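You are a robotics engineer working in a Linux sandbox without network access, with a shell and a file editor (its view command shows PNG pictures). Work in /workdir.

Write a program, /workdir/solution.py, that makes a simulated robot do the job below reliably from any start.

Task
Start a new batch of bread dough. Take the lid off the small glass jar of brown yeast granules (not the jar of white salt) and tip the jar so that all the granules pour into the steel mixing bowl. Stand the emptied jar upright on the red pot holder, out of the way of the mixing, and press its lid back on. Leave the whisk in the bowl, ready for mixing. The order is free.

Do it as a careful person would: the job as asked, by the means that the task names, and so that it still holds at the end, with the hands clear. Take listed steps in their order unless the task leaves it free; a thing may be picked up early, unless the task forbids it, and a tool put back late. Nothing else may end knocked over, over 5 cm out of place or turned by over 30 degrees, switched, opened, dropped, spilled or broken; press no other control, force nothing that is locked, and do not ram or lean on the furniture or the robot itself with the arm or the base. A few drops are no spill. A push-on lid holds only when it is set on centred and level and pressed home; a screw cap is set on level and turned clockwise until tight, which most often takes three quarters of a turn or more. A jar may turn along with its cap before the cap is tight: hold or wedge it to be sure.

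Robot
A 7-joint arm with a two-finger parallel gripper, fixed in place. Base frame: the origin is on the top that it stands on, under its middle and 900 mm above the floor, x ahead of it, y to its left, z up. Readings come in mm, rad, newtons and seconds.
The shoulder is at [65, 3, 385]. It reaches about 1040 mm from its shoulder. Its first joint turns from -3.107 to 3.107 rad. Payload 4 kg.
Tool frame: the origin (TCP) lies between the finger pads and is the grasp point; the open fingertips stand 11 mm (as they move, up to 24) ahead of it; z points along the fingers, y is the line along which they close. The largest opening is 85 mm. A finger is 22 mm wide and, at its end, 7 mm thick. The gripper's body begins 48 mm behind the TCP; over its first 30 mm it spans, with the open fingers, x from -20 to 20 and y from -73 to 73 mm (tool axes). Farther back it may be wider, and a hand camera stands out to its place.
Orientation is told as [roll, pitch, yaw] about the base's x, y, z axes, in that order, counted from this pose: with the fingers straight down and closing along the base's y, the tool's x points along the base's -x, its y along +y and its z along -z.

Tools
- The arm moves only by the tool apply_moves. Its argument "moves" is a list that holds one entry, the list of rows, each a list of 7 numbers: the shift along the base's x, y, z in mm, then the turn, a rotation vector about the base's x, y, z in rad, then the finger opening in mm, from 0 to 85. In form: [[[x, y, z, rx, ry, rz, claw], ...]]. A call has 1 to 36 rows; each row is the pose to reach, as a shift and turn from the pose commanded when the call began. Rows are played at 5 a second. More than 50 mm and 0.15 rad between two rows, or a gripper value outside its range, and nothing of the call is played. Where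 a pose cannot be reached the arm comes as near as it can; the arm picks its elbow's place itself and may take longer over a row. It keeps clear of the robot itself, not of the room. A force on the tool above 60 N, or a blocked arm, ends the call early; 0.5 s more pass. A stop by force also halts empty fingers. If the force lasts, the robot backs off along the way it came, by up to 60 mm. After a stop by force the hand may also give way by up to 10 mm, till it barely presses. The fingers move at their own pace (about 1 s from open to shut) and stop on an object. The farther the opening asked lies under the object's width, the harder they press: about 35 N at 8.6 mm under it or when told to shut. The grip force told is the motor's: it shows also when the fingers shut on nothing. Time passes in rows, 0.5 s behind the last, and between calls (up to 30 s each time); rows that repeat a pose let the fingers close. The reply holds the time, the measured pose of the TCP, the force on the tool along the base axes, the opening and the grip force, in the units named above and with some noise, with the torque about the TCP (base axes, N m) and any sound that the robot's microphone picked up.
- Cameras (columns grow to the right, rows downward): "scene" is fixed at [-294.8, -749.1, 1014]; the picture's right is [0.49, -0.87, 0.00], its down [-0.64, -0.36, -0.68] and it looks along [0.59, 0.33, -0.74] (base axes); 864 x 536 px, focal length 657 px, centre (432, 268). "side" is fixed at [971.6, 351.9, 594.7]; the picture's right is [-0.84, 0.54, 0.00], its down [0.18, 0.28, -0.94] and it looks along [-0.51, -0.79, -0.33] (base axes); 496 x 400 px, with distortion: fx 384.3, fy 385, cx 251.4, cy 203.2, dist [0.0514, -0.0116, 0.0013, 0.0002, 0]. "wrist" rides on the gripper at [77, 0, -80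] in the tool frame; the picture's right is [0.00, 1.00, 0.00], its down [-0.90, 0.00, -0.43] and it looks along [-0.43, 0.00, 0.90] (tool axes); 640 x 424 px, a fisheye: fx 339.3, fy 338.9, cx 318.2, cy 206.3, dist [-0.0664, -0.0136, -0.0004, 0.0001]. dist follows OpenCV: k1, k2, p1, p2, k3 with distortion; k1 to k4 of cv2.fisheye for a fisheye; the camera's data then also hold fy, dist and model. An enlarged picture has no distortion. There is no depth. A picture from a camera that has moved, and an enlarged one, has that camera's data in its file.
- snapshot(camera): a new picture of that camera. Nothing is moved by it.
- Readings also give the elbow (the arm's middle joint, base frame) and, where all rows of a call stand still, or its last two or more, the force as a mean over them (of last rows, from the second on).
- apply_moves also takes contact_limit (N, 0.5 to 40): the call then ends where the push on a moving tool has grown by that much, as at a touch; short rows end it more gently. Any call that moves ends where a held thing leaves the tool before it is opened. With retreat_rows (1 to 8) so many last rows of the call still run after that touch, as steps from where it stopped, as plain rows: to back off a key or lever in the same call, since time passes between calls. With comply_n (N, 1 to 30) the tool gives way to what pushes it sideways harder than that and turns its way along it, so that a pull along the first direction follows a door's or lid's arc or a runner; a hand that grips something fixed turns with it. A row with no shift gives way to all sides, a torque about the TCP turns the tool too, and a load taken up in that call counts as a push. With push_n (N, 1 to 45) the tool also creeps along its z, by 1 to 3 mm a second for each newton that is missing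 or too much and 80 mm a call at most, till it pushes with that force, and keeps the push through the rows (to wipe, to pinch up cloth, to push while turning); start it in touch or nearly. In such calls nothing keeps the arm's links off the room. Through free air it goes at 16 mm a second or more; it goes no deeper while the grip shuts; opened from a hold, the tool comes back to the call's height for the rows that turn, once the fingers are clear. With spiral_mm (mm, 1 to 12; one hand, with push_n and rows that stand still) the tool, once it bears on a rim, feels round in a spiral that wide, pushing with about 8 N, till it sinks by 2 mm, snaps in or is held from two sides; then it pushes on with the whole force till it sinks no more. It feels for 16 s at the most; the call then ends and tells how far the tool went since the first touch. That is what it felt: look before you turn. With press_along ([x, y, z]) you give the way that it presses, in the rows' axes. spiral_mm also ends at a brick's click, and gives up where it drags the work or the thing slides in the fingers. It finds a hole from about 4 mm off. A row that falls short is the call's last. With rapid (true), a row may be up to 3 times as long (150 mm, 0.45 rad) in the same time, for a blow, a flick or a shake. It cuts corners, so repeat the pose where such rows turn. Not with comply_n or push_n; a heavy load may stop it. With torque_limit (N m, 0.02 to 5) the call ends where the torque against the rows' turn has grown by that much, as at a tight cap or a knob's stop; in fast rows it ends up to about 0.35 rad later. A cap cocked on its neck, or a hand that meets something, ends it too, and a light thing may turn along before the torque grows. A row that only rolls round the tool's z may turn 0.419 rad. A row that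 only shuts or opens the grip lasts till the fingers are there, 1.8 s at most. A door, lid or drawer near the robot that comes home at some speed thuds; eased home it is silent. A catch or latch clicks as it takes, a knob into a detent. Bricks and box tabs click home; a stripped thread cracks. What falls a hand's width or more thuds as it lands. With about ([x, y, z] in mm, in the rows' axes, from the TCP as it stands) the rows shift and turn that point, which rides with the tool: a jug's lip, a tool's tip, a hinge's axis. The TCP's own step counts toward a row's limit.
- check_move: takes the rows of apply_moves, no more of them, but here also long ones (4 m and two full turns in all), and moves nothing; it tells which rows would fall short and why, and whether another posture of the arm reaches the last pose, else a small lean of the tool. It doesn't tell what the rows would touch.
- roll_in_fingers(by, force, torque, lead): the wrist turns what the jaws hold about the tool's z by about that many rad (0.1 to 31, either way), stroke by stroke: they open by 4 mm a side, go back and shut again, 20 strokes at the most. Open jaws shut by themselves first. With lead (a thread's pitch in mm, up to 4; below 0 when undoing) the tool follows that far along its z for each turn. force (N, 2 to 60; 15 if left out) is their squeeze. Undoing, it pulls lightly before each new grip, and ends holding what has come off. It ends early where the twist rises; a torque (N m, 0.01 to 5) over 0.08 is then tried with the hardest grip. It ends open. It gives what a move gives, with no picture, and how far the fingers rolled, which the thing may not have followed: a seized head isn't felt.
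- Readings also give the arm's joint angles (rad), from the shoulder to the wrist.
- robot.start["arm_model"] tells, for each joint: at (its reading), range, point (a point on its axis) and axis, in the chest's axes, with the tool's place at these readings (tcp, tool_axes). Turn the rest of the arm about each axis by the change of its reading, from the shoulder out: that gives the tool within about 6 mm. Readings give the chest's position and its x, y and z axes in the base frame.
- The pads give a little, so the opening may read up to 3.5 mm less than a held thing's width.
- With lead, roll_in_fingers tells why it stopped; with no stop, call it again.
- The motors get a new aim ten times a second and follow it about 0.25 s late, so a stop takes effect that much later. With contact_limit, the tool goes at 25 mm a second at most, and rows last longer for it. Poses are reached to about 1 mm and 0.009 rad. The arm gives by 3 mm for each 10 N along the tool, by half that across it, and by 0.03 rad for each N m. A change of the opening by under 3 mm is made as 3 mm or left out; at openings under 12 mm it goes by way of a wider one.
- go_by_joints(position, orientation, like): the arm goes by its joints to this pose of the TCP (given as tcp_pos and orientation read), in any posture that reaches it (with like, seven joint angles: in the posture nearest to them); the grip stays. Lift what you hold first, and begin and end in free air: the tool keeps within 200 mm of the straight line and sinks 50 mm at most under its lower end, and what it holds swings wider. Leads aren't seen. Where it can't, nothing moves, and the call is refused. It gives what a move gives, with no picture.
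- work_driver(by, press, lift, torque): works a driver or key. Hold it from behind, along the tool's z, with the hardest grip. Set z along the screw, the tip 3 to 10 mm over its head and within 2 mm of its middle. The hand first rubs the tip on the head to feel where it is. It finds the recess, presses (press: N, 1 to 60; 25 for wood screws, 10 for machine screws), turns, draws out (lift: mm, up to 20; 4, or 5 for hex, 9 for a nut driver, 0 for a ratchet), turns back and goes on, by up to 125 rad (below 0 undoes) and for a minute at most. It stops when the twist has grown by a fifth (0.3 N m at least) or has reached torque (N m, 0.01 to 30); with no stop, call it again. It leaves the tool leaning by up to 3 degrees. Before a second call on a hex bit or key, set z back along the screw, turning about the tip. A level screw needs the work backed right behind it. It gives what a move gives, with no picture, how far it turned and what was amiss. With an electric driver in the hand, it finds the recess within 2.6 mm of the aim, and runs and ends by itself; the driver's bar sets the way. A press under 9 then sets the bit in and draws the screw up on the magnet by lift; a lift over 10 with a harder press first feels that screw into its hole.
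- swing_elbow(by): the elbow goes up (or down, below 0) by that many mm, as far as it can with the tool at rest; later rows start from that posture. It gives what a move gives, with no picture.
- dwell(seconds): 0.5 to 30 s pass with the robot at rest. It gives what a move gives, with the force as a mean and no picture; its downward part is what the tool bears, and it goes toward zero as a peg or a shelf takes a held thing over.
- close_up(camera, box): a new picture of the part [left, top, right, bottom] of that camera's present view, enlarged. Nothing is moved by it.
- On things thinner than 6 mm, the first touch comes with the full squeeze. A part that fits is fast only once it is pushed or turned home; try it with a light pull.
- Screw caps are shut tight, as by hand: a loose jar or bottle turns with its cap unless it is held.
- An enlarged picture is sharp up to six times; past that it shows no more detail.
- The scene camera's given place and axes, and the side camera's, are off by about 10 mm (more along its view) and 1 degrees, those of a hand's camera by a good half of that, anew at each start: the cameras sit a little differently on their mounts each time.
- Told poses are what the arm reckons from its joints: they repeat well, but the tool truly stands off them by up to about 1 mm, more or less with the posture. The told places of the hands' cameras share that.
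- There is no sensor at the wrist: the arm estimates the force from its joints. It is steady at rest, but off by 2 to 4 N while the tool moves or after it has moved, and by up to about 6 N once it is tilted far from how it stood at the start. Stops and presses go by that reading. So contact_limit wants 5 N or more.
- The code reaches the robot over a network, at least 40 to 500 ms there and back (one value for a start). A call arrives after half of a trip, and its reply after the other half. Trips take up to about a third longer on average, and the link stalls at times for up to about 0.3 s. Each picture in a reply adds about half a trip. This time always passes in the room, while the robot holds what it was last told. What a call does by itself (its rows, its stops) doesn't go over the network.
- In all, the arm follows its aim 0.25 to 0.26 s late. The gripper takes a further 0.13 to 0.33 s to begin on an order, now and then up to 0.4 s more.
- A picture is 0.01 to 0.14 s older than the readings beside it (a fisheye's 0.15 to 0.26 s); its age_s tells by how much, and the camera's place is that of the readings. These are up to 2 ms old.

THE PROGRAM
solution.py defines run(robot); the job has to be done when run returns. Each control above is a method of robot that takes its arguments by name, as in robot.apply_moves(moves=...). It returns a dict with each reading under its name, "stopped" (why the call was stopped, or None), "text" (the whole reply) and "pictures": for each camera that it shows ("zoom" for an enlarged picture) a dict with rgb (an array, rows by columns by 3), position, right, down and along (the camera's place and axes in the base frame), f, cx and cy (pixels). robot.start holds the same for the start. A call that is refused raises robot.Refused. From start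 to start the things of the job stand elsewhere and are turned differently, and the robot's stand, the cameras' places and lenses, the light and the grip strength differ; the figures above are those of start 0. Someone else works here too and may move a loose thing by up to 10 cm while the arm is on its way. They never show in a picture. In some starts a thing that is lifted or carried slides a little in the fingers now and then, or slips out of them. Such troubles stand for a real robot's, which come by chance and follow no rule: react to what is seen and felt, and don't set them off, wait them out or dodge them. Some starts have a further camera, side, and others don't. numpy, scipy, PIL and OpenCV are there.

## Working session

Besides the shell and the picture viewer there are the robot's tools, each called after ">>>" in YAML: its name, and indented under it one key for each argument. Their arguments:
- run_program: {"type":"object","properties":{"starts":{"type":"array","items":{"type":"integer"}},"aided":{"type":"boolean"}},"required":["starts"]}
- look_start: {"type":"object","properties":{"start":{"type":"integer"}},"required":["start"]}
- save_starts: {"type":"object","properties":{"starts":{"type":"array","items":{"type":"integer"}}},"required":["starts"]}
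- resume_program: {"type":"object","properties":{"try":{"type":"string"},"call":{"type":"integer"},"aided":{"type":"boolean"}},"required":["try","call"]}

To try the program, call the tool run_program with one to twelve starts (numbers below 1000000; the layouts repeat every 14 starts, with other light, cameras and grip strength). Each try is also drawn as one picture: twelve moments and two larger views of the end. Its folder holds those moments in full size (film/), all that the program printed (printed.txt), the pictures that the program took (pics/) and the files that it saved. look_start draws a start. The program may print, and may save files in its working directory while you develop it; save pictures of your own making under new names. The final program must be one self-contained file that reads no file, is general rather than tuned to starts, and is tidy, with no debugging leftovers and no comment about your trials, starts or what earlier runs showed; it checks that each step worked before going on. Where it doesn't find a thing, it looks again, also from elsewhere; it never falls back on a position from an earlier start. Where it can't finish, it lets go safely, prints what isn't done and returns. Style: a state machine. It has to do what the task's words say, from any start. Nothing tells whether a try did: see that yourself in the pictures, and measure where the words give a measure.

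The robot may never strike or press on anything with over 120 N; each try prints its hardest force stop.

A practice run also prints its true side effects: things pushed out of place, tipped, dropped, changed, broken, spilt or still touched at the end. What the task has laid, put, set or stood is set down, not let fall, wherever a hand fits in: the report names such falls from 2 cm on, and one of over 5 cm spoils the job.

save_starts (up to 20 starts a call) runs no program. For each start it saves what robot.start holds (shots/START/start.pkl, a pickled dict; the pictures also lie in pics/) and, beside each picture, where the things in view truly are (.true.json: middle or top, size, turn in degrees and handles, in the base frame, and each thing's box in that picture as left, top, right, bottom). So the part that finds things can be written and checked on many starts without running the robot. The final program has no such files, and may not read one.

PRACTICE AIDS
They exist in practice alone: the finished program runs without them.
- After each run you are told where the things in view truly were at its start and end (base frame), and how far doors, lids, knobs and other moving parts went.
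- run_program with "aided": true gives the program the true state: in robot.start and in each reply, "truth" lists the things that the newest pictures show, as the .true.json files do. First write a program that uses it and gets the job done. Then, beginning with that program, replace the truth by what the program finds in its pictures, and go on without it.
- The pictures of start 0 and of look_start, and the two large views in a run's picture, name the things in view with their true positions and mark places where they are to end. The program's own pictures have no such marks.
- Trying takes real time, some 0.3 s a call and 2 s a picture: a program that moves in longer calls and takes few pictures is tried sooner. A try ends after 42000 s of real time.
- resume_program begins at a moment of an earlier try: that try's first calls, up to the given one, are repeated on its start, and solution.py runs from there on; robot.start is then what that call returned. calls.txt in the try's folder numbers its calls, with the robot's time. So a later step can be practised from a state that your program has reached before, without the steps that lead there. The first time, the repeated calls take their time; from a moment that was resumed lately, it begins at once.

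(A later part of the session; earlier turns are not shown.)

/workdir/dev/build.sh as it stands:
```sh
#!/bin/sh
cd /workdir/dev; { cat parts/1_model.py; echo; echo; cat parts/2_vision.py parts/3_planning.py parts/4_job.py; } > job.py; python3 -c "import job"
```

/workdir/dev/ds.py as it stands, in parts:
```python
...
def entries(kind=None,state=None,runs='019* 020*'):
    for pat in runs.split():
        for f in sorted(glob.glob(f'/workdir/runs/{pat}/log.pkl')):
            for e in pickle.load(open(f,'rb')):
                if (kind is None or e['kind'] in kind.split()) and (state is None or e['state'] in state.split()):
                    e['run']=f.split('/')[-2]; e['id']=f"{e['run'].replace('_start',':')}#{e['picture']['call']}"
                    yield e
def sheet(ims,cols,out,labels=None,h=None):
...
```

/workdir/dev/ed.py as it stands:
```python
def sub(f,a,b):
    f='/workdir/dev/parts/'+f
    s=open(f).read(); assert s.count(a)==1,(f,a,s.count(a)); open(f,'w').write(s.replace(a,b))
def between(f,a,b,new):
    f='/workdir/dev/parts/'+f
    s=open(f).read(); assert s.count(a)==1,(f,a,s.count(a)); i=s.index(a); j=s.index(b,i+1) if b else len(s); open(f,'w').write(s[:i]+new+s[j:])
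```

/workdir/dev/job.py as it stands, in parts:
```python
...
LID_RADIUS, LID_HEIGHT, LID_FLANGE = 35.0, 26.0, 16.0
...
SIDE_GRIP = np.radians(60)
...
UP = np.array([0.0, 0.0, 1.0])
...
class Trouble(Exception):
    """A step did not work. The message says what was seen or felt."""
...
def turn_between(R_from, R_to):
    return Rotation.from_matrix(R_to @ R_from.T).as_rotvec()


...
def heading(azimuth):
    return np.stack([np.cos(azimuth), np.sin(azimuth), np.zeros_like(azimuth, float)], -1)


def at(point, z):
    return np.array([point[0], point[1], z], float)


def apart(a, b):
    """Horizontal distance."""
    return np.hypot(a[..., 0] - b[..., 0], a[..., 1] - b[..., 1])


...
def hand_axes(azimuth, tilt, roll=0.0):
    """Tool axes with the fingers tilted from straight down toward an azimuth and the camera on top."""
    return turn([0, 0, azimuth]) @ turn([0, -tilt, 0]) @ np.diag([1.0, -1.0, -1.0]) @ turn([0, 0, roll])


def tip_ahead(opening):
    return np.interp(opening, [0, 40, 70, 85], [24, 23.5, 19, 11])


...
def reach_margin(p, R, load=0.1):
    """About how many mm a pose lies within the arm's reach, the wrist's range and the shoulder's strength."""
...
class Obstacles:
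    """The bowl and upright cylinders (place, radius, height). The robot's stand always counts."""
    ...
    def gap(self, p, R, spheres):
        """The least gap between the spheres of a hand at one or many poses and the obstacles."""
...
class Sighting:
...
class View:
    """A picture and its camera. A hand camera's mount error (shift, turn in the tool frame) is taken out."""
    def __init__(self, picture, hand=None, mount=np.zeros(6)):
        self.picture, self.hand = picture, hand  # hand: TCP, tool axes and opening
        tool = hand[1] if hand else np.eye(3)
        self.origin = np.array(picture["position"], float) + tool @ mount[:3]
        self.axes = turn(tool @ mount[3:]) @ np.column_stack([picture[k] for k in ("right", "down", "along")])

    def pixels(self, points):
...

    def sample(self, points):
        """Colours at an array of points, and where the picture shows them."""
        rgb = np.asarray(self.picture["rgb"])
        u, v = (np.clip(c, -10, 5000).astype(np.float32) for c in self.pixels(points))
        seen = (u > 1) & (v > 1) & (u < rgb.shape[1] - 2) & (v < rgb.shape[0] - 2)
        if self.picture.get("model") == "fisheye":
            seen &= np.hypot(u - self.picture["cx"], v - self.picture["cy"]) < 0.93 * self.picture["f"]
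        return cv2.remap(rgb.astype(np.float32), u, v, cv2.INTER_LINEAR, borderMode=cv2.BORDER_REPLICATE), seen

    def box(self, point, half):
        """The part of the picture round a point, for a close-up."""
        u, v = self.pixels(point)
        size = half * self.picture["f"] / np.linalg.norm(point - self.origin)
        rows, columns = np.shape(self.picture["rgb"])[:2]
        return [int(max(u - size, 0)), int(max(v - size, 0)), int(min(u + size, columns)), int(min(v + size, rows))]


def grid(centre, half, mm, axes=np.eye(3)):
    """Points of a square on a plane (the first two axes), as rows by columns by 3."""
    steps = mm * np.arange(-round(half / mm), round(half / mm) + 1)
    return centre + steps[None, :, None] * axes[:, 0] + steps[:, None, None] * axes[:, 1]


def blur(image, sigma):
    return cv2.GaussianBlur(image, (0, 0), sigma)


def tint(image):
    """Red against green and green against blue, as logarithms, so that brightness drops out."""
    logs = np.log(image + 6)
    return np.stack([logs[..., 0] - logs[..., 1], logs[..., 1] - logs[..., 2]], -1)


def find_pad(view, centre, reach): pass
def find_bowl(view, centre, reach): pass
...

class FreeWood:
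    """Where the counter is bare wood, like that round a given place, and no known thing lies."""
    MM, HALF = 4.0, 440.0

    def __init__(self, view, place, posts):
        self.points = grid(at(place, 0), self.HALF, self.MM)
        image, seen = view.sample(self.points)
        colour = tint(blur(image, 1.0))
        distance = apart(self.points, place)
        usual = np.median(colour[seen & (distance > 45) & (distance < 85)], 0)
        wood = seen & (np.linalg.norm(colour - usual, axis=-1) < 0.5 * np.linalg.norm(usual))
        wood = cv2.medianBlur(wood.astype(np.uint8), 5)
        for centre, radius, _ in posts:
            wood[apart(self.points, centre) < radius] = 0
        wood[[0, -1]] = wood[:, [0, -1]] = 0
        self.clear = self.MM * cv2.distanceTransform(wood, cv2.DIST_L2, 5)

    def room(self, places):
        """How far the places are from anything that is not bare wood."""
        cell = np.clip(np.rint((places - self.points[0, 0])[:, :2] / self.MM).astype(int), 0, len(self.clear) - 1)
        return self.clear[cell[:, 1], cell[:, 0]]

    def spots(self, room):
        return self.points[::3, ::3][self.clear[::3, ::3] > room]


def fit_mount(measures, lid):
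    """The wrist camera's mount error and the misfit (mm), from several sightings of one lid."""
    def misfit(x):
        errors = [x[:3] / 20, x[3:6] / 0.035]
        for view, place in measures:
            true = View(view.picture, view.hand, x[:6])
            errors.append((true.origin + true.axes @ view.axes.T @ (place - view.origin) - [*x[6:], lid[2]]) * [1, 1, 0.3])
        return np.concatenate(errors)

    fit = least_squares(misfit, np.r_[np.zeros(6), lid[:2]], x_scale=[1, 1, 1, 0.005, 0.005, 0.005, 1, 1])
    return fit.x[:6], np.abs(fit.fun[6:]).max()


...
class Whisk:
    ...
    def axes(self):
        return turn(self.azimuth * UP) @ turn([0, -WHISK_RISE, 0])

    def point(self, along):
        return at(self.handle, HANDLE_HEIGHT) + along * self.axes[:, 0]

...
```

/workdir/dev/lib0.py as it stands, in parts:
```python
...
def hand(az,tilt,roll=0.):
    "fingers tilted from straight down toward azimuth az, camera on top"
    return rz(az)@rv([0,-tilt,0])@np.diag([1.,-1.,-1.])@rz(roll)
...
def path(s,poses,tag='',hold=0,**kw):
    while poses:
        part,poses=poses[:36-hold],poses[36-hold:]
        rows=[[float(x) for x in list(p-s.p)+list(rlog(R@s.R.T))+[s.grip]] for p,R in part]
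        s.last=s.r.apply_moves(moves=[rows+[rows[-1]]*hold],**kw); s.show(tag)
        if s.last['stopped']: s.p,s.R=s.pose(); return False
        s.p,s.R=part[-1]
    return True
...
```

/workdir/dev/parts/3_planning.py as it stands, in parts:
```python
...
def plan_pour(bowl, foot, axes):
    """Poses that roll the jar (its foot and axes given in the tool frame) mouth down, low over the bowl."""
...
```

```bash
cd /workdir/dev; python3 - <<'E'
from ed import *
f='3_planning.py'
between(f,"    poses = []\n    for roll in np.radians(np.arange(0, 166, 3)):","@dataclass\nclass Whisk:",'''    rolls, poses, lows = np.radians(np.arange(0, 166, 3)), [], []
    for roll in rolls:
        R = hand_axes(azimuth + 0.15, np.interp(roll, [0, 1.0], [SIDE_GRIP, np.radians(80)]), roll)
        rim = mouth @ R.T
        weights = np.exp((rim @ across) / 40 - (rim[:, 2] - rim[:, 2].min()) / 4)
        lip = weights @ rim / weights.sum()
        places = at(bowl - 20 * across - lip, 190) + beyond[:, None] * heading(azimuth)
        reached = reach_margin(places, R, 0.3) > 0
        if not reached.any() or (roll > 1 and beyond[reached.argmax()] < -88):
            raise Trouble("the bowl is out of reach")
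        p = at(places[reached.argmax()], 0)
        blocked = Obstacles(bowl).gap(p + heights[:, None] * UP, R, spheres) < 16
        poses.append((p, R))
        lows.append(max(heights[blocked.argmax() - 1] if blocked.any() else 0, 110 - lip[2]))
    lows = np.where(rolls < 0.7, np.max(lows), lows)
    return [(at(p, np.max(lows - 80 * np.abs(rolls - roll))), R) for roll, (p, R) in zip(rolls, poses)]


''')
E
sh build.sh; python3 - <<'E'
import sys; sys.path.insert(0,'/workdir/dev')
from job import *
import time
np.set_printoptions(precision=0,suppress=True,linewidth=170)
R0=hand_axes(0,SIDE_GRIP); p0=np.array([0,0,39.])-2*R0[:,2]; foot,axes=R0.T@(-p0),R0.T
for r in (800,930,990,1010,1025):
    P=plan_pour(np.array([60+r,0,125.]),foot,axes)
    print(r,np.array([p[2] for p,R in P[3::4]]), round(max(np.linalg.norm(a[0]-b[0]) for a,b in zip(P,P[2:]))), round(max(np.linalg.norm(turn_between(a[1],b[1])) for a,b in zip(P,P[2:])),3), round(min(reach_margin(p,R,.3) for p,R in P)))
E
cp aided.py ../solution.py
```

```text
800 [224. 224. 224. 222. 220. 206. 190. 173. 178. 186. 190. 192. 198. 210.] 12 0.111 120
930 [224. 224. 224. 222. 220. 206. 190. 173. 178. 186. 190. 192. 198. 210.] 12 0.111 2
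990 [230. 230. 230. 224. 218. 210. 196. 196. 194. 192. 202. 214. 224. 230.] 12 0.111 0
1010 [230. 230. 230. 226. 220. 210. 200. 202. 200. 198. 198. 208. 218. 222.] 12 0.111 1
1025 [234. 234. 234. 228. 220. 208. 202. 204. 202. 198. 192. 196. 202. 204.] 12 0.111 0
```

>>> run_program:
  starts: [111,105,104,100,110,99]
  aided: true

```text
start 111: the program ran to its end; ended at 331 s after 169 calls; force stops 0; side effects: none; picture: runs/028_start111/film.png
truly, at the start (base frame, mm): dried yeast jar middle [424.0, 354.0, 37.0], turned -135.0 degrees; steel mixing bowl middle [686.0, 678.0, 63.0], turned -44.0 degrees; pot holder middle [271.0, 132.0, 6.0], turned 127.0 degrees; whisk middle [750.0, 144.0, 27.0], turned 136.0 degrees
truly, at the end (base frame, mm): dried yeast jar middle [271.0, 132.0, 48.0], turned -30.0 degrees; steel mixing bowl middle [686.0, 678.0, 63.0], turned -44.0 degrees; pot holder middle [271.0, 132.0, 6.0], turned 127.0 degrees; whisk middle [717.0, 632.0, 96.0], turned 126.0 degrees; kitchen scale tare button middle [709.0, 402.0, 19.0], slid to -0.0 (shut 0.0, open 2.0); wooden spoon middle [901.0, 598.0, 8.0], turned 41.0 degrees; kitchen scale middle [810.0, 386.0, 9.0], turned -132.0 degrees
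truly, parts that move: kitchen scale tare button slides from 0 (shut) to 2 (open) mm: -0 at the start, -0 to -0 on the way, -0 at the end; dial turns from 0 (shut) to 355 (open) degrees: 0 at the start, 0 to 0 on the way, 0 at the end
survey calibrate open_jar open_jar: the lid has not come off
[40 z94.7 ] inspect_j open_jar [57 z206.7 heard: pop] park_lid [60 z31.0 ] grip_jar pour stand_jar [98 z52.7 ] check_jar fetch_lid set_lid [124 z109.8 ] inspect_l press_lid [132 z126.9 heard: snap] pick_whis place_whi check_whi The job is done.
mount [-0.  0.  0. -0. -0.  0.]

start 105: the program ran to its end; ended at 377 s after 183 calls; force stops 0; side effects: none; picture: runs/028_start105/film.png
truly, at the start (base frame, mm): dried yeast jar middle [750.0, 0.0, 37.0], turned 180.0 degrees; steel mixing bowl middle [1053.0, 31.0, 63.0], turned -83.0 degrees; pot holder middle [449.0, 15.0, 6.0], turned 78.0 degrees; whisk middle [795.0, -230.0, 27.0], turned 180.0 degrees
truly, at the end (base frame, mm): dried yeast jar middle [448.0, 13.0, 48.0], turned 113.0 degrees; steel mixing bowl middle [1053.0, 31.0, 63.0], turned -83.0 degrees; pot holder middle [449.0, 15.0, 6.0], turned 78.0 degrees; whisk middle [1029.0, 79.0, 98.0], turned -58.0 degrees; kitchen scale tare button middle [986.0, -167.0, 19.0], slid to -0.0 (shut 0.0, open 2.0); kitchen scale middle [1045.0, -250.0, 9.0], turned -177.0 degrees
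truly, parts that move: middle bench cupboard drawer slides from 0 (shut) to 475 (open) mm: 0 at the start, 0 to 0 on the way, 0 at the end; kitchen scale tare button slides from 0 (shut) to 2 (open) mm: -0 at the start, -0 to -0 on the way, -0 at the end; top left bench unit drawer slides from 0 (shut) to 475 (open) mm: 0 at the start, 0 to 0 on the way, 0 at the end; dial turns from 0 (shut) to 355 (open) degrees: 0 at the start, 0 to 0 on the way, 0 at the end; second left bench unit drawer slides from 0 (shut) to 475 (open) mm: 0 at the start, 0 to 0 on the way, 0 at the end
survey calibrate open_jar [36 z194.2 heard: pop] park_lid grip_jar pour stand_jar [77 z50.9 ] check_jar fetch_lid set_lid inspect_l press_lid [115 z126.6 heard: snap] pick_whis lay_whisk pick_whis place_whi check_whi The job is done.
mount [-0. -0. -0.  0.  0. -0.]

start 104: the program ran to its end; ended at 314 s after 179 calls; force stops 0; side effects: none; picture: runs/028_start104/film.png
truly, at the start (base frame, mm): dried yeast jar middle [750.0, 0.0, 37.0], turned 180.0 degrees; steel mixing bowl middle [1043.0, 25.0, 63.0], turned -173.0 degrees; pot holder middle [530.0, -35.0, 6.0], turned 74.0 degrees; whisk middle [795.0, -230.0, 27.0], turned 180.0 degrees; dough ball middle [431.0, -347.0, 28.0]
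truly, at the end (base frame, mm): dried yeast jar middle [531.0, -35.0, 48.0], turned 126.0 degrees; steel mixing bowl middle [1043.0, 25.0, 63.0], turned -173.0 degrees; pot holder middle [530.0, -35.0, 6.0], turned 74.0 degrees; whisk middle [1028.0, 77.0, 98.0], turned -68.0 degrees; kitchen scale tare button middle [986.0, -167.0, 19.0], slid to -0.0 (shut 0.0, open 2.0); kitchen scale middle [1045.0, -250.0, 9.0], turned -177.0 degrees
truly, parts that move: middle bench cupboard drawer slides from 0 (shut) to 475 (open) mm: 0 at the start, 0 to 0 on the way, 0 at the end; kitchen scale tare button slides from 0 (shut) to 2 (open) mm: -0 at the start, -0 to -0 on the way, -0 at the end; top left bench unit drawer slides from 0 (shut) to 475 (open) mm: 0 at the start, 0 to 0 on the way, 0 at the end; dial turns from 0 (shut) to 355 (open) degrees: 0 at the start, 0 to 0 on the way, 0 at the end; second left bench unit drawer slides from 0 (shut) to 475 (open) mm: 0 at the start, 0 to 0 on the way, 0 at the end
survey calibrate open_jar [36 z194.3 heard: pop] park_lid [39 z29.7 ] grip_jar pour stand_jar [77 z64.9 ] check_jar fetch_lid set_lid inspect_l press_lid [111 z126.6 heard: snap] pick_whis lay_whisk [138 z31.4 ] pick_whis place_whi check_whi The job is done.
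mount [-0.  0. -0. -0.  0.  0.]

start 100: the program ran to its end; ended at 288 s after 150 calls; force stops 0; side effects: none; picture: runs/028_start100/film.png
truly, at the start (base frame, mm): dried yeast jar middle [700.0, 0.0, 37.0], turned 180.0 degrees; steel mixing bowl middle [992.0, 42.0, 63.0], turned -101.0 degrees; pot holder middle [293.0, -5.0, 6.0], turned -93.0 degrees; whisk middle [745.0, -230.0, 27.0], turned 180.0 degrees
truly, at the end (base frame, mm): dried yeast jar middle [293.0, -3.0, 48.0], turned 156.0 degrees; steel mixing bowl middle [992.0, 42.0, 63.0], turned -101.0 degrees; pot holder middle [293.0, -5.0, 6.0], turned -93.0 degrees; whisk middle [1015.0, 13.0, 106.0], turned 122.0 degrees; kitchen scale tare button middle [936.0, -167.0, 19.0], slid to -0.0 (shut 0.0, open 2.0); kitchen scale middle [995.0, -250.0, 9.0], turned -177.0 degrees
truly, parts that move: middle bench cupboard drawer slides from 0 (shut) to 475 (open) mm: 0 at the start, 0 to 0 on the way, 0 at the end; kitchen scale tare button slides from 0 (shut) to 2 (open) mm: -0 at the start, -0 to -0 on the way, -0 at the end; top left bench unit drawer slides from 0 (shut) to 475 (open) mm: 0 at the start, 0 to 0 on the way, 0 at the end; dial turns from 0 (shut) to 355 (open) degrees: 0 at the start, 0 to 0 on the way, 0 at the end; second left bench unit drawer slides from 0 (shut) to 475 (open) mm: 0 at the start, 0 to 0 on the way, 0 at the end
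survey calibrate open_jar [38 z194.5 heard: pop] park_lid [41 z30.9 ] grip_jar pour stand_jar [79 z50.9 ] check_jar fetch_lid set_lid [105 z109.9 heard: snap] inspect_l press_lid [113 z126.7 ] pick_whis place_whi check_whi The job is done.
mount [ 0.  0. -0.  0. -0.  0.]

start 110: the program ran to its end; ended at 287 s after 150 calls; force stops 0; side effects: none; picture: runs/028_start110/film.png
truly, at the start (base frame, mm): dried yeast jar middle [700.0, -50.0, 37.0], turned 180.0 degrees; steel mixing bowl middle [950.0, -60.0, 63.0], turned -180.0 degrees; pot holder middle [432.0, 3.0, 6.0], turned -17.0 degrees; whisk middle [785.0, -391.0, 27.0], turned -102.0 degrees; dough ball middle [381.0, -397.0, 28.0]
truly, at the end (base frame, mm): dried yeast jar middle [434.0, -2.0, 48.0], turned 121.0 degrees; steel mixing bowl middle [950.0, -60.0, 63.0], turned 180.0 degrees; pot holder middle [432.0, 3.0, 6.0], turned -17.0 degrees; whisk middle [955.0, -20.0, 103.0], turned -88.0 degrees; kitchen scale middle [995.0, -300.0, 9.0], turned -177.0 degrees
truly, parts that move: middle bench cupboard drawer slides from 0 (shut) to 475 (open) mm: 0 at the start, 0 to 0 on the way, 0 at the end; kitchen scale tare button slides from 0 (shut) to 2 (open) mm: -0 at the start, -0 to -0 on the way, -0 at the end; top left bench unit drawer slides from 0 (shut) to 475 (open) mm: 0 at the start, 0 to 0 on the way, 0 at the end; dial turns from 0 (shut) to 355 (open) degrees: 0 at the start, 0 to 0 on the way, 0 at the end
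survey calibrate open_jar [36 z194.9 heard: pop] park_lid [39 z30.5 ] grip_jar pour stand_jar [77 z60.1 ] check_jar fetch_lid set_lid inspect_l press_lid [113 z126.9 heard: snap] pick_whis place_whi check_whi The job is done.
mount [-0.  0. -0.  0.  0.  0.]

start 99: the program ran to its end; ended at 301 s after 154 calls; force stops 0; side effects: none; picture: runs/028_start99/film.png
truly, at the start (base frame, mm): dried yeast jar middle [700.0, 0.0, 37.0], turned 180.0 degrees; steel mixing bowl middle [971.0, 57.0, 63.0], turned -179.0 degrees; pot holder middle [342.0, 34.0, 6.0], turned 110.0 degrees; whisk middle [745.0, -230.0, 27.0], turned 180.0 degrees; lid middle [700.0, 0.0, 77.0], turned 180.0 degrees
truly, at the end (base frame, mm): dried yeast jar middle [343.0, 38.0, 48.0], turned 155.0 degrees; steel mixing bowl middle [971.0, 57.0, 63.0], turned -179.0 degrees; pot holder middle [342.0, 34.0, 6.0], turned 110.0 degrees; whisk middle [999.0, 32.0, 105.0], turned 127.0 degrees; kitchen scale tare button middle [936.0, -167.0, 19.0], slid to -0.0 (shut 0.0, open 2.0)
truly, parts that move: middle bench cupboard drawer slides from 0 (shut) to 475 (open) mm: 0 at the start, 0 to 0 on the way, 0 at the end; kitchen scale tare button slides from 0 (shut) to 2 (open) mm: -0 at the start, -0 to -0 on the way, -0 at the end; top left bench unit drawer slides from 0 (shut) to 475 (open) mm: 0 at the start, 0 to 0 on the way, 0 at the end; dial turns from 0 (shut) to 355 (open) degrees: 0 at the start, 0 to 0 on the way, 0 at the end; second left bench unit drawer slides from 0 (shut) to 475 (open) mm: 0 at the start, 0 to 0 on the way, 0 at the end
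survey calibrate open_jar [38 z194.4 heard: pop] park_lid [41 z29.8 ] grip_jar pour stand_jar [79 z53.2 ] check_jar fetch_lid set_lid [105 z111.7 ] inspect_l press_lid [117 z126.6 heard: snap] pick_whis place_whi check_whi The job is done.
mount [-0.  0. -0. -0.  0.  0.]
```

```bash
cd /workdir/dev; cat >> ds.py <<'E'
ALL='019* 020* 024* 027* 028*'
def hand_of(e):
    if 'hand' in e: return e['hand']
    if e['picture'].get('model')!='fisheye' and e['picture']['rgb'].shape[1]!=640: return None
    if 'tcp' not in e:
        return (np.array(e['picture']['position'])-e['tool']@np.array([77,0,-80.]),e['tool'],85.)
    return e['tcp'],e['tool'],{'pour':68,'stand_jar':68,'set_lid':69,'place_whisk':21}.get(e['state'],85.)
E
python3 - <<'E'
from ed import *
sub('2_vision.py','''    def sample(self, points):''','''    def hidden(self, points):
        """Where the fingers are in the way."""
        tcp, tool, opening = self.hand
        origin, rays = (self.origin - tcp) @ tool, (points - self.origin) @ tool
        hidden = False
        for x, tip in ((-13, tip_ahead(opening) + 3), (0, tip_ahead(opening) + 3), (13, tip_ahead(opening) + 3), (22, -22)):
            share = (x - origin[0]) / np.minimum(rays[..., 0], -1e-6)
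            y, z = np.abs(origin[1] + share * rays[..., 1]), origin[2] + share * rays[..., 2]
            inner = np.interp(z, [-60, -30], [-1, opening / 2 - 3])
            outer = np.interp(z, [-45, -22, 0], [opening / 2 + 42, opening / 2 + 34, opening / 2 + 14])
            hidden |= (share < 1) & (z < tip) & (y > inner) & (y < outer)
        return hidden

    def sample(self, points):''')
sub('2_vision.py','''        return cv2.remap(rgb.astype''','''        if self.hand:
            seen &= ~self.hidden(points)
        return cv2.remap(rgb.astype''')
E
sh build.sh; python3 - <<'E'
from ds import *
from job import *
ims=[];lab=[]
want={('028_start104','pick_whisk'),('028_start110','pour'),('028_start99','set_lid'),('028_start111','place_whisk'),('028_start100','open_jar')}
last=None
for e in entries(runs='028*'):
    p=e['picture']
    if (e['run'],e['state']) not in want or p.get('model')!='fisheye' or e['id']==last: continue
    last=e['id']
    v=View(p,hand_of(e)); H,W=p['rgb'].shape[:2]
    u,w=np.meshgrid(np.arange(W),np.arange(H)); x=(u-p['cx'])/p['f']; y=(w-p['cy'])/p['fy']; td=np.hypot(x,y)+1e-9; th=td.copy()
    for _ in range(20): th=td/np.polyval([*p['dist'][::-1],1],np.minimum(th,1.3)**2)
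    d=np.dstack([x/td*np.sin(th),y/td*np.sin(th),np.cos(th)])@v.axes.T
    _,seen=v.sample(v.origin+400*d); im=p['rgb'].astype(float)*1.5; im[~seen]+=[70,0,0]
    ims.append(im); lab.append(e['id'])
print(len(ims)); sheet([ims[i] for i in (0,1,2,5,6,9,10,11,12)[:len(ims)] if i<len(ims)],3,'/tmp/v/a.png',None,h=380)
E
```

```text
13
```

View /tmp/v/a.png

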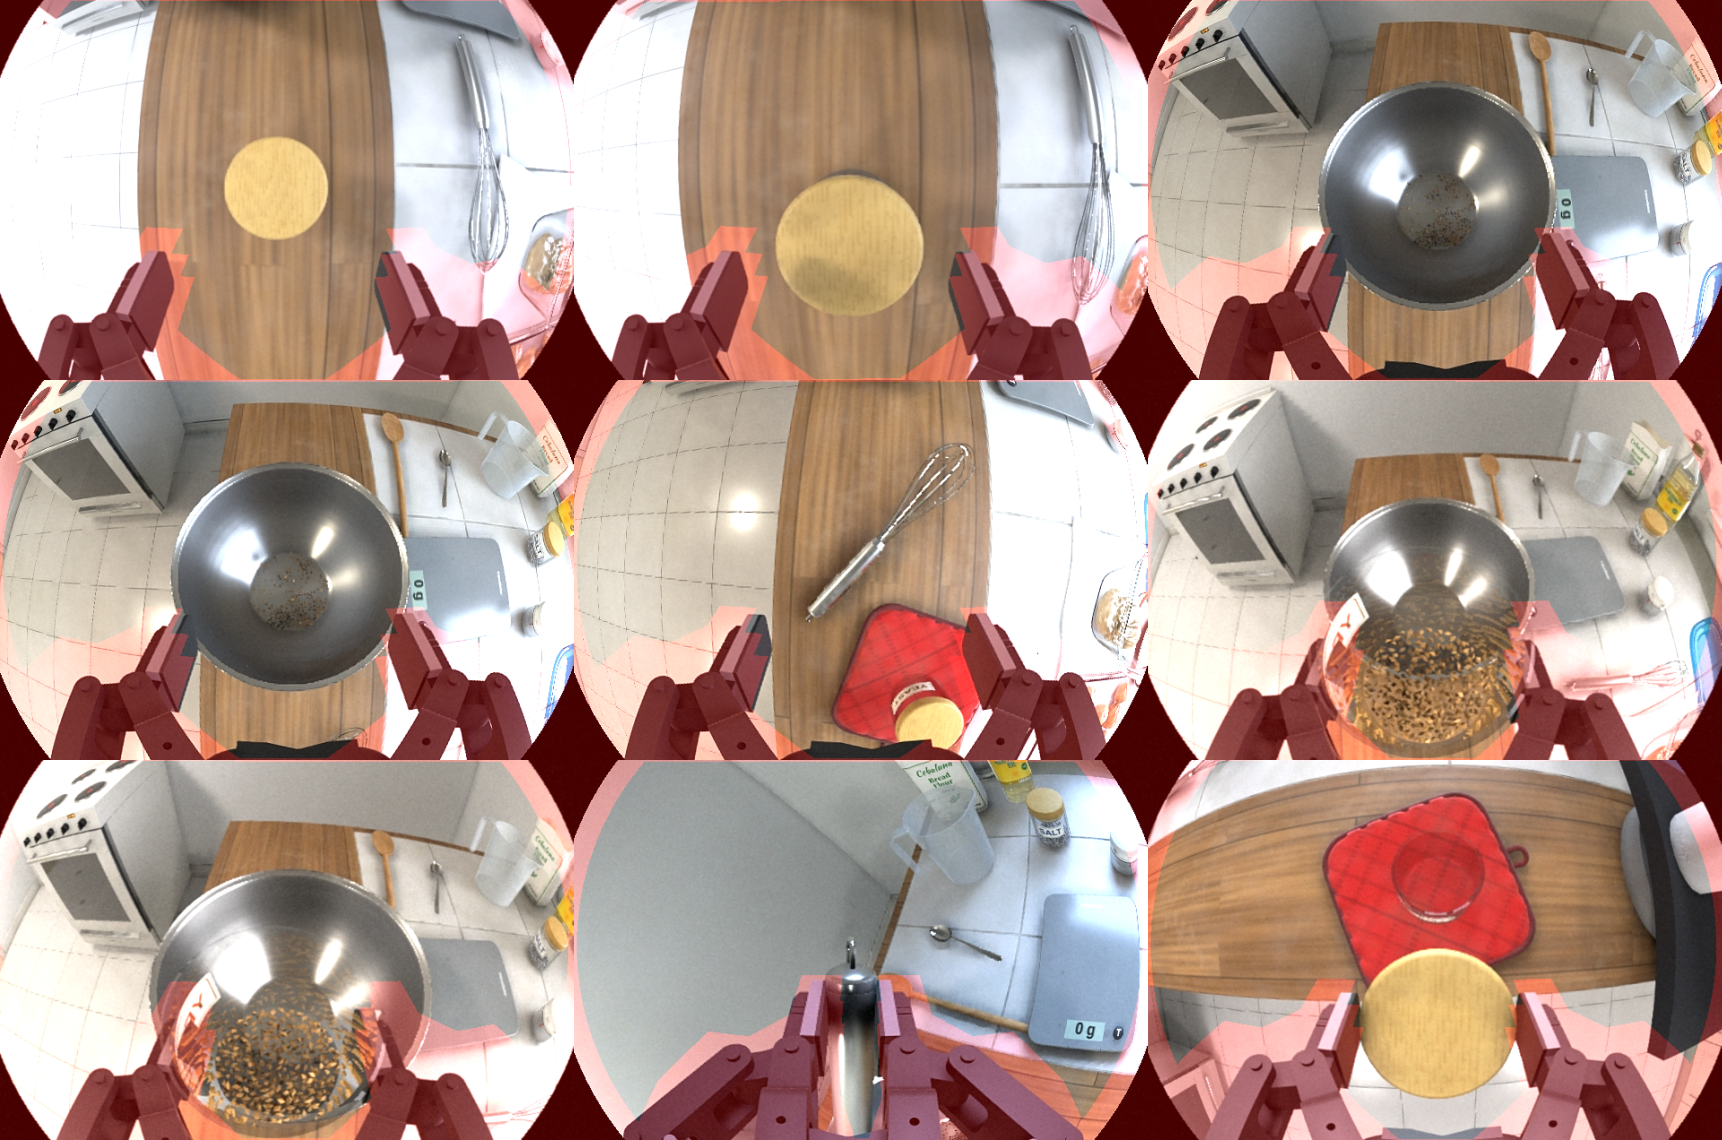

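```bash
cd /workdir/dev; python3 - <<'E'
from ed import *
f='2_vision.py'
sub(f,"(22, -22)):","(22, -30)):")
sub(f,"outer = np.interp(z, [-45, -22, 0], [opening / 2 + 42, opening / 2 + 34, opening / 2 + 14])","outer = opening / 2 + np.interp(z, [-45, -25, -10], [42, 30, 14])")
sub(f,"    def box(self, point, half):",'''    def grain(self, point):
        """The size of a pixel at a point."""
        return np.linalg.norm(point - self.origin) / self.picture["f"]

    def box(self, point, half):''')
sub(f,'size = half * self.picture["f"] / np.linalg.norm(point - self.origin)','size = half / self.grain(point)')
between(f,"def find_pad(","class FreeWood",'''class Patch:
    """A level square of the scene as a view shows it, with the direction of its edges."""

    def __init__(self, view, centre, half, mm, faint=0.02):
        self.mm, self.points = mm, grid(centre, half, mm)
        self.image, seen = view.sample(self.points)
        self.seen = cv2.erode(seen.astype(np.float32), np.ones((5, 5)))
        logs = blur(np.log(self.image + 10), 0.9)
        slope = cv2.Sobel(logs, -1, 1, 0, scale=0.125) + 1j * cv2.Sobel(logs, -1, 0, 1, scale=0.125)
        # Squaring makes dark-to-light and light-to-dark agree. A clear edge has length 1, whatever its contrast.
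        self.edges = self.seen * (slope**2).sum(-1) / ((np.abs(slope)**2).sum(-1) + faint**2)

    def match(self, kernel, least=0.4):
        """How well the edges agree with a kernel of squared edge normals, at each place. Hidden parts are left out."""
        kernel = kernel / np.abs(kernel).sum()
        parts = [(self.edges.real, kernel.real), (self.edges.imag, kernel.imag), (self.seen, np.abs(kernel))]
        real, imaginary, shown = (cv2.filter2D(np.float32(a), -1, np.float32(k), borderType=cv2.BORDER_CONSTANT) for a, k in parts)
        return (real + imaginary) / np.sqrt(np.maximum(shown, least)) * (shown > least)

    def rings(self, *radii, width=0.0, least=0.4):
        x, y, _ = np.moveaxis(grid(np.zeros(3), max(radii) + 2 * (width + self.mm), self.mm), -1, 0)
        ring = sum(np.exp(-0.5 * ((np.hypot(x, y) - radius) / max(width, 0.7 * self.mm))**2) for radius in radii)
        return self.match(ring * np.exp(2j * np.arctan2(y, x)), least)

    def peaks(self, score, reach, floor, count=4):
        """The best places (with their scores) within reach of the middle."""
        middle = self.points[len(score) // 2, len(score) // 2]
        top = (score == cv2.dilate(score, np.ones((9, 9)))) & (score > floor) & (apart(self.points, middle) <= reach)
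        return sorted(zip(self.points[top], score[top]), key=lambda peak: -peak[1])[:count]


def fit_rim(view, centre, radius, spread, depth=0.0):
    """Fits a level circle to the outline of a disc so deep. Returns its centre and the share of the outline that fits."""
    normals = heading(np.linspace(0, 2 * np.pi, 120, endpoint=False))
    for span in (spread, 0.6 * spread, 0.4 * spread):
        step = min(max(view.grain(centre) / 2, 0.2), span / 6)
        offsets = step * np.arange(-round(span / step) - 3, round(span / step) + 4)
        rim = centre + radius * normals
        rim[:, 2] -= depth * (((view.origin - rim) * normals).sum(-1) > 0)
        image, seen = view.sample(rim[:, None] + offsets[:, None] * normals[:, None])
        slope = np.gradient(cv2.GaussianBlur(np.log(image + 10), (0, 0), 1.2, sigmaY=0.7), axis=1)[:, 3:-3]
        strength = np.linalg.norm(slope - 0.6 * slope.mean(-1, keepdims=True), axis=-1)
        weights = (strength / (strength.max(1, keepdims=True) + 1e-9))**6
        edge, seen = weights @ offsets[3:-3] / (weights.sum(1) + 1e-9), seen.all(1)
        if seen.sum() < 30:
            return centre, 0.0
        rays = rim - view.origin
        effect = np.c_[normals[:, :2], -(rays * normals).sum(-1) / rays[:, 2]][seen]
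        tolerance = max(0.5, 0.5 * view.grain(centre))
        fit = least_squares(lambda x: np.r_[effect @ x - edge[seen], 0.02 * x], np.zeros(3), loss="cauchy", f_scale=tolerance)
        centre = centre + fit.x
    return centre, np.mean(np.abs(fit.fun[:-3]) < 1.5 * tolerance)


def colour_in(view, centre, half):
    """Tint, brightness and its unevenness (both as logarithms) on a small level square."""
    image, seen = view.sample(grid(centre, half, half / 10))
    if seen.sum() < 50:
        return np.zeros(2), 0.0, 0.0
    light = np.log(image[seen].mean(-1) + 6)
    return np.median(tint(image[seen]), 0), np.median(light), light.std()


def lids(view, centre, reach):
    """The centres of the wooden discs at about the height of the centre."""
    patch = Patch(view, centre, reach + 45, np.clip(view.grain(centre), 1.2, 2.2))
    for place, score in patch.peaks(patch.rings(LID_RADIUS, width=1.2), reach, 0.25, 6):
        top, share = fit_rim(view, place, LID_RADIUS, 4 + view.grain(place), LID_FLANGE)
        (red, yellow), _, uneven = colour_in(view, place, 20)
        DEBUG.append((place,score,top,share,red,yellow,uneven))
        if share > 0.55 and abs(top[2] - centre[2]) < 6 + 0.05 * (view.origin[2] - centre[2]) and yellow > red > -0.1:
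            yield top


def find_lid(view, centre, reach):
    return next((Sighting(top) for top in lids(view, centre, reach)), None)


DEBUG=[]
def find_pad(view, centre, reach): pass
def find_bowl(view, centre, reach): pass
def find_closed_jar(view, centre, reach): pass
def find_open_jar(view, centre, reach): pass
def find_whisk(view, centre, reach): pass
def granules_left(view, jar): pass
def whisk_in_bowl(view, bowl): pass


''')
E
sh build.sh; cat > calib.py <<'E'
from ds import *
from job import *
import job, itertools
M={}
for run,es in itertools.groupby(entries('find_lid','calibrate',ALL),key=lambda e:e['run']):
    es=list(es)[:4]; ms=[]; info=[]
    for e in es:
        v=View(e['picture'],hand_of(e)); job.DEBUG.clear(); f=find_lid(v,e['centre'],18.)
        d=job.DEBUG[-1] if job.DEBUG else None
        if f: ms.append((v,f.place))
        info.append(f"{d[1]:.2f}/{d[3]:.2f}" if d else '-')
    lid=es[0]['true'][0]
    if len(ms)<4: print(run,'MISS',info); continue
    m,mis=fit_mount(ms,lid); M[run]=m
    err=[find_lid(View(e['picture'],hand_of(e),m),e['centre'],18.).place-lid for e in es]
    print(run,m*[1,1,1,57.3,57.3,57.3],f'{mis:.2f}',np.mean(err,0),*info,np.round(np.array(d[4:])*100))
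pickle.dump(M,open('/tmp/mounts.pkl','wb'))
E
python3 calib.py
```

```text
019_start4 [ 4.2 -4.1  0.3 -0.3 -0.6  0.3] 0.40 [-0.3  0.2 -0.3] 0.86/1.00 0.89/1.00 0.86/1.00 0.83/1.00 [ 0. 32.  2.]
020_start100 [ 5.   4.1 -0.  -0.5 -0.3 -0.1] 0.57 [-0.8 -0.9 -0.5] 0.86/1.00 0.88/1.00 0.86/1.00 0.84/1.00 [15. 40.  2.]
020_start101 [ 2.   7.9 -2.4  0.3 -0.5  0.2] 0.59 [-0.7 -1.  -0.5] 0.84/1.00 0.86/1.00 0.83/1.00 0.84/1.00 [18. 47.  3.]
020_start103 [ 5.1 -8.6 -2.8  0.1 -0.3  0.3] 0.68 [-0.7 -0.3 -0.6] 0.80/0.96 0.85/0.99 0.80/1.00 0.77/0.98 [23. 56.  3.]
020_start104 [  4.   -2.9 -10.9   0.3  -0.2   0.2] 0.48 [-1.1 -0.2 -0.5] 0.55/1.00 0.74/1.00 0.57/1.00 0.60/1.00 [15. 44.  3.]
020_start105 [12.   0.4 -9.6  0.3 -0.2  0.3] 0.28 [ 1.4 -1.1 -0.1] 0.51/1.00 0.71/1.00 0.45/1.00 0.49/1.00 [20. 51.  2.]
020_start106 [ 9.1  0.3 -4.9 -0.2 -0.   0.2] 0.08 [ 0.4 -0.1 -0.1] 0.73/1.00 0.83/1.00 0.71/1.00 0.68/1.00 [20. 42.  2.]
020_start107 [ 8.5 10.5 -6.5  0.2 -0.3  0.1] 0.43 [-0.3 -0.3 -0.5] 0.63/1.00 0.77/1.00 0.61/1.00 0.60/1.00 [22. 55.  3.]
020_start108 [ 3.1  6.2 -5.1 -0.7 -1.1  0.4] 3.80 [  0.4  -0.5 -12. ] 0.49/0.71 0.63/1.00 0.51/0.65 0.50/0.70 [21. 48.  2.]
020_start110 [12.4  3.4 -6.5 -0.3 -0.1  0.1] 0.27 [ 1.3  0.6 -0.2] 0.57/1.00 0.77/1.00 0.58/1.00 0.54/1.00 [20. 50.  3.]
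020_start111 [ 3.2  2.1 -7.5 -0.5 -0.5 -0.3] 0.16 [ 0.8 -0.5 -0.1] 0.68/1.00 0.79/1.00 0.68/1.00 0.71/1.00 [ 8. 33.  3.]
020_start98 [ 1.7  0.   0.4 -0.1  0.2 -0.1] 0.47 [-0.3 -0.4 -0.5] 0.89/1.00 0.90/1.00 0.89/1.00 0.88/1.00 [15. 42.  2.]
020_start99 [  5.6  -2.8 -11.2  -0.    0.1  -0.3] 0.61 [-1.4  0.2 -0.6] 0.52/1.00 0.73/1.00 0.53/1.00 0.55/1.00 [18. 43.  3.]
024_start100 [ 6.3  4.6  0.1 -0.5 -0.5 -0.1] 0.12 [-1.  -1.5 -0.1] 0.82/1.00 0.85/1.00 0.88/1.00 0.82/1.00 [15. 40.  2.]
024_start102 [ 0.7  1.3  3.9  0.8 -0.6  0.1] 0.68 [ 0.  -2.1 -0. ] 0.91/1.00 0.92/1.00 0.91/1.00 0.92/1.00 [21. 48.  2.]
024_start104 [  3.3  -2.8 -10.9   0.3  -0.1   0.3] 0.75 [-0.9 -0.3 -0.7] 0.60/1.00 0.55/1.00 0.76/1.00 0.56/1.00 [15. 43.  4.]
024_start105 [11.7  0.4 -9.5  0.4 -0.2 -0. ] 0.19 [ 1.5 -1.3 -0.2] 0.49/1.00 0.51/1.00 0.71/1.00 0.47/1.00 [20. 51.  2.]
024_start109 [ 3.4 -5.7 -1.  -0.2 -0.7  0.2] 0.56 [-0.6  0.6 -0.1] 0.83/1.00 0.86/1.00 0.88/1.00 0.84/1.00 [18. 43.  2.]
024_start110 [12.1  3.5 -6.6 -0.1 -0.  -0.1] 0.29 [ 1.3  0.8 -0.3] 0.54/1.00 0.57/1.00 0.78/1.00 0.57/1.00 [20. 49.  3.]
024_start111 [ 3.1  2.6 -7.5 -0.4 -0.4 -0.1] 0.14 [ 0.5 -0.3 -0.2] 0.69/1.00 0.66/1.00 0.79/1.00 0.68/1.00 [ 8. 33.  3.]
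024_start98 [ 2.4  0.7  0.4 -0.2  0.   0. ] 0.18 [-0.9 -0.4 -0. ] 0.88/1.00 0.89/1.00 0.91/1.00 0.89/1.00 [15. 42.  2.]
027_start100 [ 5.2  4.4  0.2 -0.5 -0.4  0.1] 0.57 [-0.7 -0.7 -0.5] 0.84/1.00 0.86/1.00 0.87/1.00 0.85/1.00 [15. 40.  2.]
027_start104 [  4.2  -2.5 -10.6   0.3  -0.3   0.5] 0.73 [-0.9 -0.3 -0.7] 0.58/1.00 0.57/1.00 0.74/1.00 0.58/1.00 [15. 43.  3.]
027_start105 [11.8  0.6 -9.5  0.5 -0.2 -0.1] 0.23 [ 1.4 -1.3 -0.2] 0.49/1.00 0.50/1.00 0.72/1.00 0.47/1.00 [20. 51.  2.]
027_start107 [ 8.2 10.5 -6.6  0.3 -0.2  0.1] 0.45 [-0.3 -0.4 -0.5] 0.57/1.00 0.61/1.00 0.77/0.99 0.62/1.00 [21. 54.  3.]
027_start108 [ 3.   5.8 -5.2 -0.7 -1.1  0.2] 3.62 [  0.2  -0.4 -11.9] 0.49/0.72 0.49/0.74 0.65/1.00 0.50/0.75 [21. 48.  2.]
027_start110 [12.4  3.7 -6.4 -0.2 -0.1  0.1] 0.29 [ 1.3  0.6 -0.3] 0.54/1.00 0.58/1.00 0.77/1.00 0.57/1.00 [20. 49.  3.]
027_start111 [ 2.9  2.9 -7.4 -0.3 -0.4 -0.2] 0.27 [ 0.9 -0.6 -0.4] 0.69/1.00 0.67/1.00 0.79/1.00 0.68/1.00 [ 8. 33.  3.]
027_start112 MISS ['0.44/0.64', '0.44/0.98', '0.68/1.00', '0.42/0.60']
027_start99 [  5.2  -3.3 -11.1  -0.2   0.2  -0.2] 0.84 [-1.4  0.2 -0.8] 0.53/1.00 0.54/1.00 0.73/1.00 0.56/1.00 [18. 43.  3.]
028_start100 [ 5.1  4.7  0.1 -0.5 -0.3  0.2] 0.59 [-0.7 -0.7 -0.5] 0.84/1.00 0.86/1.00 0.88/1.00 0.85/1.00 [15. 40.  2.]
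028_start104 [  4.4  -2.5 -10.7   0.3  -0.3   0.5] 0.54 [-1.1 -0.4 -0.6] 0.60/1.00 0.55/1.00 0.74/1.00 0.55/1.00 [15. 43.  3.]
028_start105 [11.7  0.6 -9.6  0.4 -0.1 -0. ] 0.21 [ 1.4 -1.4 -0.3] 0.49/1.00 0.50/1.00 0.70/1.00 0.48/1.00 [20. 51.  2.]
028_start110 [12.5  3.6 -6.2 -0.1 -0.1 -0.1] 0.49 [ 1.5  0.7 -0.5] 0.53/1.00 0.57/1.00 0.77/1.00 0.57/1.00 [20. 49.  3.]
028_start111 [ 2.4  3.1 -7.1 -0.3 -0.4 -0.2] 0.34 [ 1.1 -0.7 -0.5] 0.70/1.00 0.69/1.00 0.80/1.00 0.68/1.00 [ 8. 33.  3.]
028_start99 [  5.3  -3.  -11.   -0.1   0.1  -0.2] 0.89 [-1.6  0.1 -0.8] 0.54/1.00 0.54/1.00 0.75/0.99 0.53/1.00 [18. 43.  3.]
```

```bash
cd /workdir/dev; python3 - <<'E'
from ed import *
f='2_vision.py'
sub(f,"        tool = hand[1] if hand else np.eye(3)\n","        self.doubt = 0.0 if mount.any() else 32.0  # how far off the camera's told place may be along its view\n        tool = hand[1] if hand else np.eye(3)\n")
between(f,"def lids(","def find_lid",'''def lids(view, centre, reach):
    """The centres of the wooden discs at about the height of the centre, the clearest first."""
    step, found = 0.055 * (view.origin[2] - centre[2]), []
    for rise in step * np.arange(-(view.doubt // step), view.doubt // step + 1):
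        patch = Patch(view, centre + rise * UP, reach + 45, np.clip(view.grain(centre), 1.2, 2.2))
        for place, score in patch.peaks(patch.rings(LID_RADIUS, width=1.2), reach + abs(rise), 0.25, 5):
            top, share = fit_rim(view, place, LID_RADIUS, 4 + view.grain(place), LID_FLANGE)
            (red, yellow), _, uneven = colour_in(view, top, 20)
            DEBUG.append((place,score,top,share,red,yellow,uneven))
            if share > 0.65 and abs(top[2] - centre[2]) < 6 + step + view.doubt and yellow > 0.12 and -0.3 < red / yellow < 0.8:
                found.append((share + score, top))
    return [top for _, top in sorted(found, key=lambda lid: -lid[0])]


''')
sub(f,"least_squares(misfit, np.r_","least_squares(misfit, np.r_")
sub(f,"errors = [x[:3] / 20, x[3:6] / 0.035]","errors = [x[:3] / 30, x[3:6] / 0.035]")
E
sh build.sh; python3 calib.py | grep -E "108|112|MISS|019"; cat > evalv.py <<'E'
from ds import *
from job import *
import job, time, collections
M=pickle.load(open('/tmp/mounts.pkl','rb'))
def view_of(e):
    if e['mount'].any(): return View(e['picture'],hand_of(e),e['mount'])
    raw=e['state'] in('survey','calibrate') or hand_of(e) is None
    return View(e['picture'],hand_of(e),np.zeros(6) if raw else M[e['run']])
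def evaluate(kind,runs=ALL,tol=3,state=None,fn=None,extra=None):
    S=collections.defaultdict(list); bad=[]
    for e in entries(kind,state,runs):
        v=view_of(e); job.DEBUG.clear(); t0=time.time(); r=(fn or getattr(job,kind))(v,e['centre'],e['reach']); dt=time.time()-t0
        t=e['true']; key=(e['state'],e['reach'],'scene' if v.hand is None else int(round((v.origin[2]-e['centre'][2])/50)*50))
        if r is None or t is None:
            S[key].append((np.nan,)*3+(dt,) if (r is None)!=(t is None) else (0,0,0,dt))
            if (r is None)!=(t is None): bad.append((e,v,r,list(job.DEBUG)))
            continue
        d=apart(r.place,t[0]); per=np.pi/2 if kind=='find_pad' else 2*np.pi
        S[key].append((d,r.place[2]-t[0][2],np.degrees((r.azimuth-t[1]+per/2)%per-per/2),dt))
        if d>(tol if not v.doubt else 30): bad.append((e,v,r,list(job.DEBUG)))
    for k,a in sorted(S.items(),key=str):
        a=np.array(a); ok=a[~np.isnan(a[:,0])]
        print(k,'n',len(a),'miss',len(a)-len(ok),*(('xy',np.percentile(ok[:,0],[50,90,100]),'z',np.percentile(ok[:,1],[0,50,100]),'az',np.percentile(ok[:,2],[0,50,100])) if len(ok) else ()),'t',round(a[:,3].max(),1))
    for e,v,r,D in bad[:14]: print('  BAD',e['id'],e['state'],r and r.place,e['true'] and e['true'][0],*[np.hstack([x*100 if np.ndim(x)==0 else x for x in d]) for d in D[:1]])
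    return bad
def show(bad,out='/tmp/v/a.png',cols=4,h=300):
    ims=[]
    for e,v,r,D in bad:
        im=np.ascontiguousarray(e['picture']['rgb']).copy()
        for p,c in ((r and r.place,(255,0,255)),(e['true'] and e['true'][0],(0,255,0))):
            if p is not None: cv2.drawMarker(im,tuple(int(x) for x in v.pixels(p)),c,0,14,1)
        ims.append(im)
    sheet(ims,cols,out,[b[0]['id'] for b in bad],h)
E
python3 -c "
from evalv import *
evaluate('find_lid',state='fetch_lid set_lid inspect_lid inspect_jar')"
```

```text
019_start4 [ 4.2 -4.2  0.3 -0.3 -0.6  0.3] 0.40 [-0.3  0.2 -0.3] 0.37/0.62 0.52/0.61 0.33/0.64 0.33/0.61 [ 0. 32.  2.]
020_start108 [  6.8   7.3 -16.2  -0.3  -0.5   0.1] 0.57 [ 0.3 -0.6 -0.6] 0.34/0.61 0.31/0.54 0.34/0.59 0.38/0.73 [21. 48.  6.]
027_start108 [  6.9   7.4 -16.1  -0.3  -0.6   0.1] 0.51 [ 0.2 -0.6 -0.5] 0.31/0.63 0.34/0.58 0.30/0.64 0.35/0.58 [21. 48.  7.]
027_start112 [ 14.8  -3.6 -11.    0.3   0.4   0. ] 0.37 [ 1.2 -0.  -0.4] 0.28/0.62 0.30/0.66 0.49/0.70 0.25/0.62 [21. 49. 12.]
('fetch_lid', 130.0, 150) n 15 miss 3 xy [3.8 7.8 8.3] z [-11.7  -7.5   1.4] az [0. 0. 0.] t 0.1
('fetch_lid', 130.0, 250) n 26 miss 0 xy [ 4.8  9.9 10.9] z [-17.4 -11.    0.5] az [0. 0. 0.] t 0.1
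('inspect_jar', 170.0, 300) n 1 miss 0 xy [0. 0. 0.] z [0. 0. 0.] az [0. 0. 0.] t 0.1
('inspect_lid', 130.0, 200) n 25 miss 0 xy [ 5.2  9.4 10.7] z [-16.4  -9.4   2.8] az [0. 0. 0.] t 0.1
('set_lid', 12.0, 100) n 24 miss 10 xy [3.9 8.6 9.2] z [-11.5  -3.2   1.2] az [0. 0. 0.] t 0.0
  BAD 019:4#78 fetch_lid [584.3  72.9  25.9] [584.  76.  26.] [584.   72.4  26.   94.1 584.3  72.9  25.9 100.    0.   26.4   0.9]
  BAD 019:4#87 set_lid [383.8 103.1 180.5] [388. 102. 182.] [383.1 103.  181.7  71.5 383.8 103.1 180.5  98.9   9.5  36.8   3.8]
  BAD 020:101#78 fetch_lid [558.5  95.1  23. ] [558.  89.  26.] [558.   95.2  26.   91.9 558.5  95.1  23.  100.   19.2  47.8   2.3]
  BAD 020:101#87 set_lid [377.5 -57.5 178. ] [386. -59. 182.] [376.9 -56.7 181.9  63.4 377.5 -57.5 178.   94.7  19.9  46.1   4.3]
  BAD 020:101#95 inspect_lid [386.5  35.7 100. ] [392.  31. 102.] [387.   36.  102.   94.6 386.5  35.7 100.  100.   18.9  47.6   2.5]
  BAD 020:103#78 fetch_lid [609.4  -4.4  22.3] [611.   5.  26.] [608.8  -4.4  26.   91.3 609.4  -4.4  22.3 100.   25.1  55.4   2.2]
  BAD 020:103#87 set_lid None [354.  92. 182.]
  BAD 020:103#96 inspect_lid [333.1   4.6  98.7] [325.   9. 101.] [333.2   4.4 102.   94.4 333.1   4.6  98.7 100.   25.1  55.4   2.7]
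  BAD 020:104#77 fetch_lid [637.1  83.5  14.9] [635.  87.  26.] [636.4  83.2  26.   77.8 637.1  83.5  14.9 100.   16.1  44.8   2.8]
  BAD 020:104#86 set_lid None [449. -25. 180.] [448.2 -29.4 180.3  27.3 449.4 -27.3 179.7  58.5  17.8  44.7  13.3]
  BAD 020:104#94 inspect_lid [540.7 -34.8  91.5] [539. -30. 102.] [540.2 -34.8 102.   76.2 540.7 -34.8  91.5 100.   14.9  42.7   3.7]
  BAD 020:105#76 fetch_lid [632.   74.3  12.7] [635.  76.  26.] [631.6  74.8  26.   76.7 632.   74.3  12.7 100.   20.8  52.8   2.1]
  BAD 020:105#85 set_lid None [410. -60. 184.] [405.2 -57.5 182.8  39.3 408.4 -59.  180.9  50.5  22.8  53.2  10.8]
  BAD 020:105#93 inspect_lid [447.2  11.1  89. ] [450.  16. 102.] [447.6  11.2 102.   64.  447.2  11.1  89.  100.   21.   53.    2.1]
```

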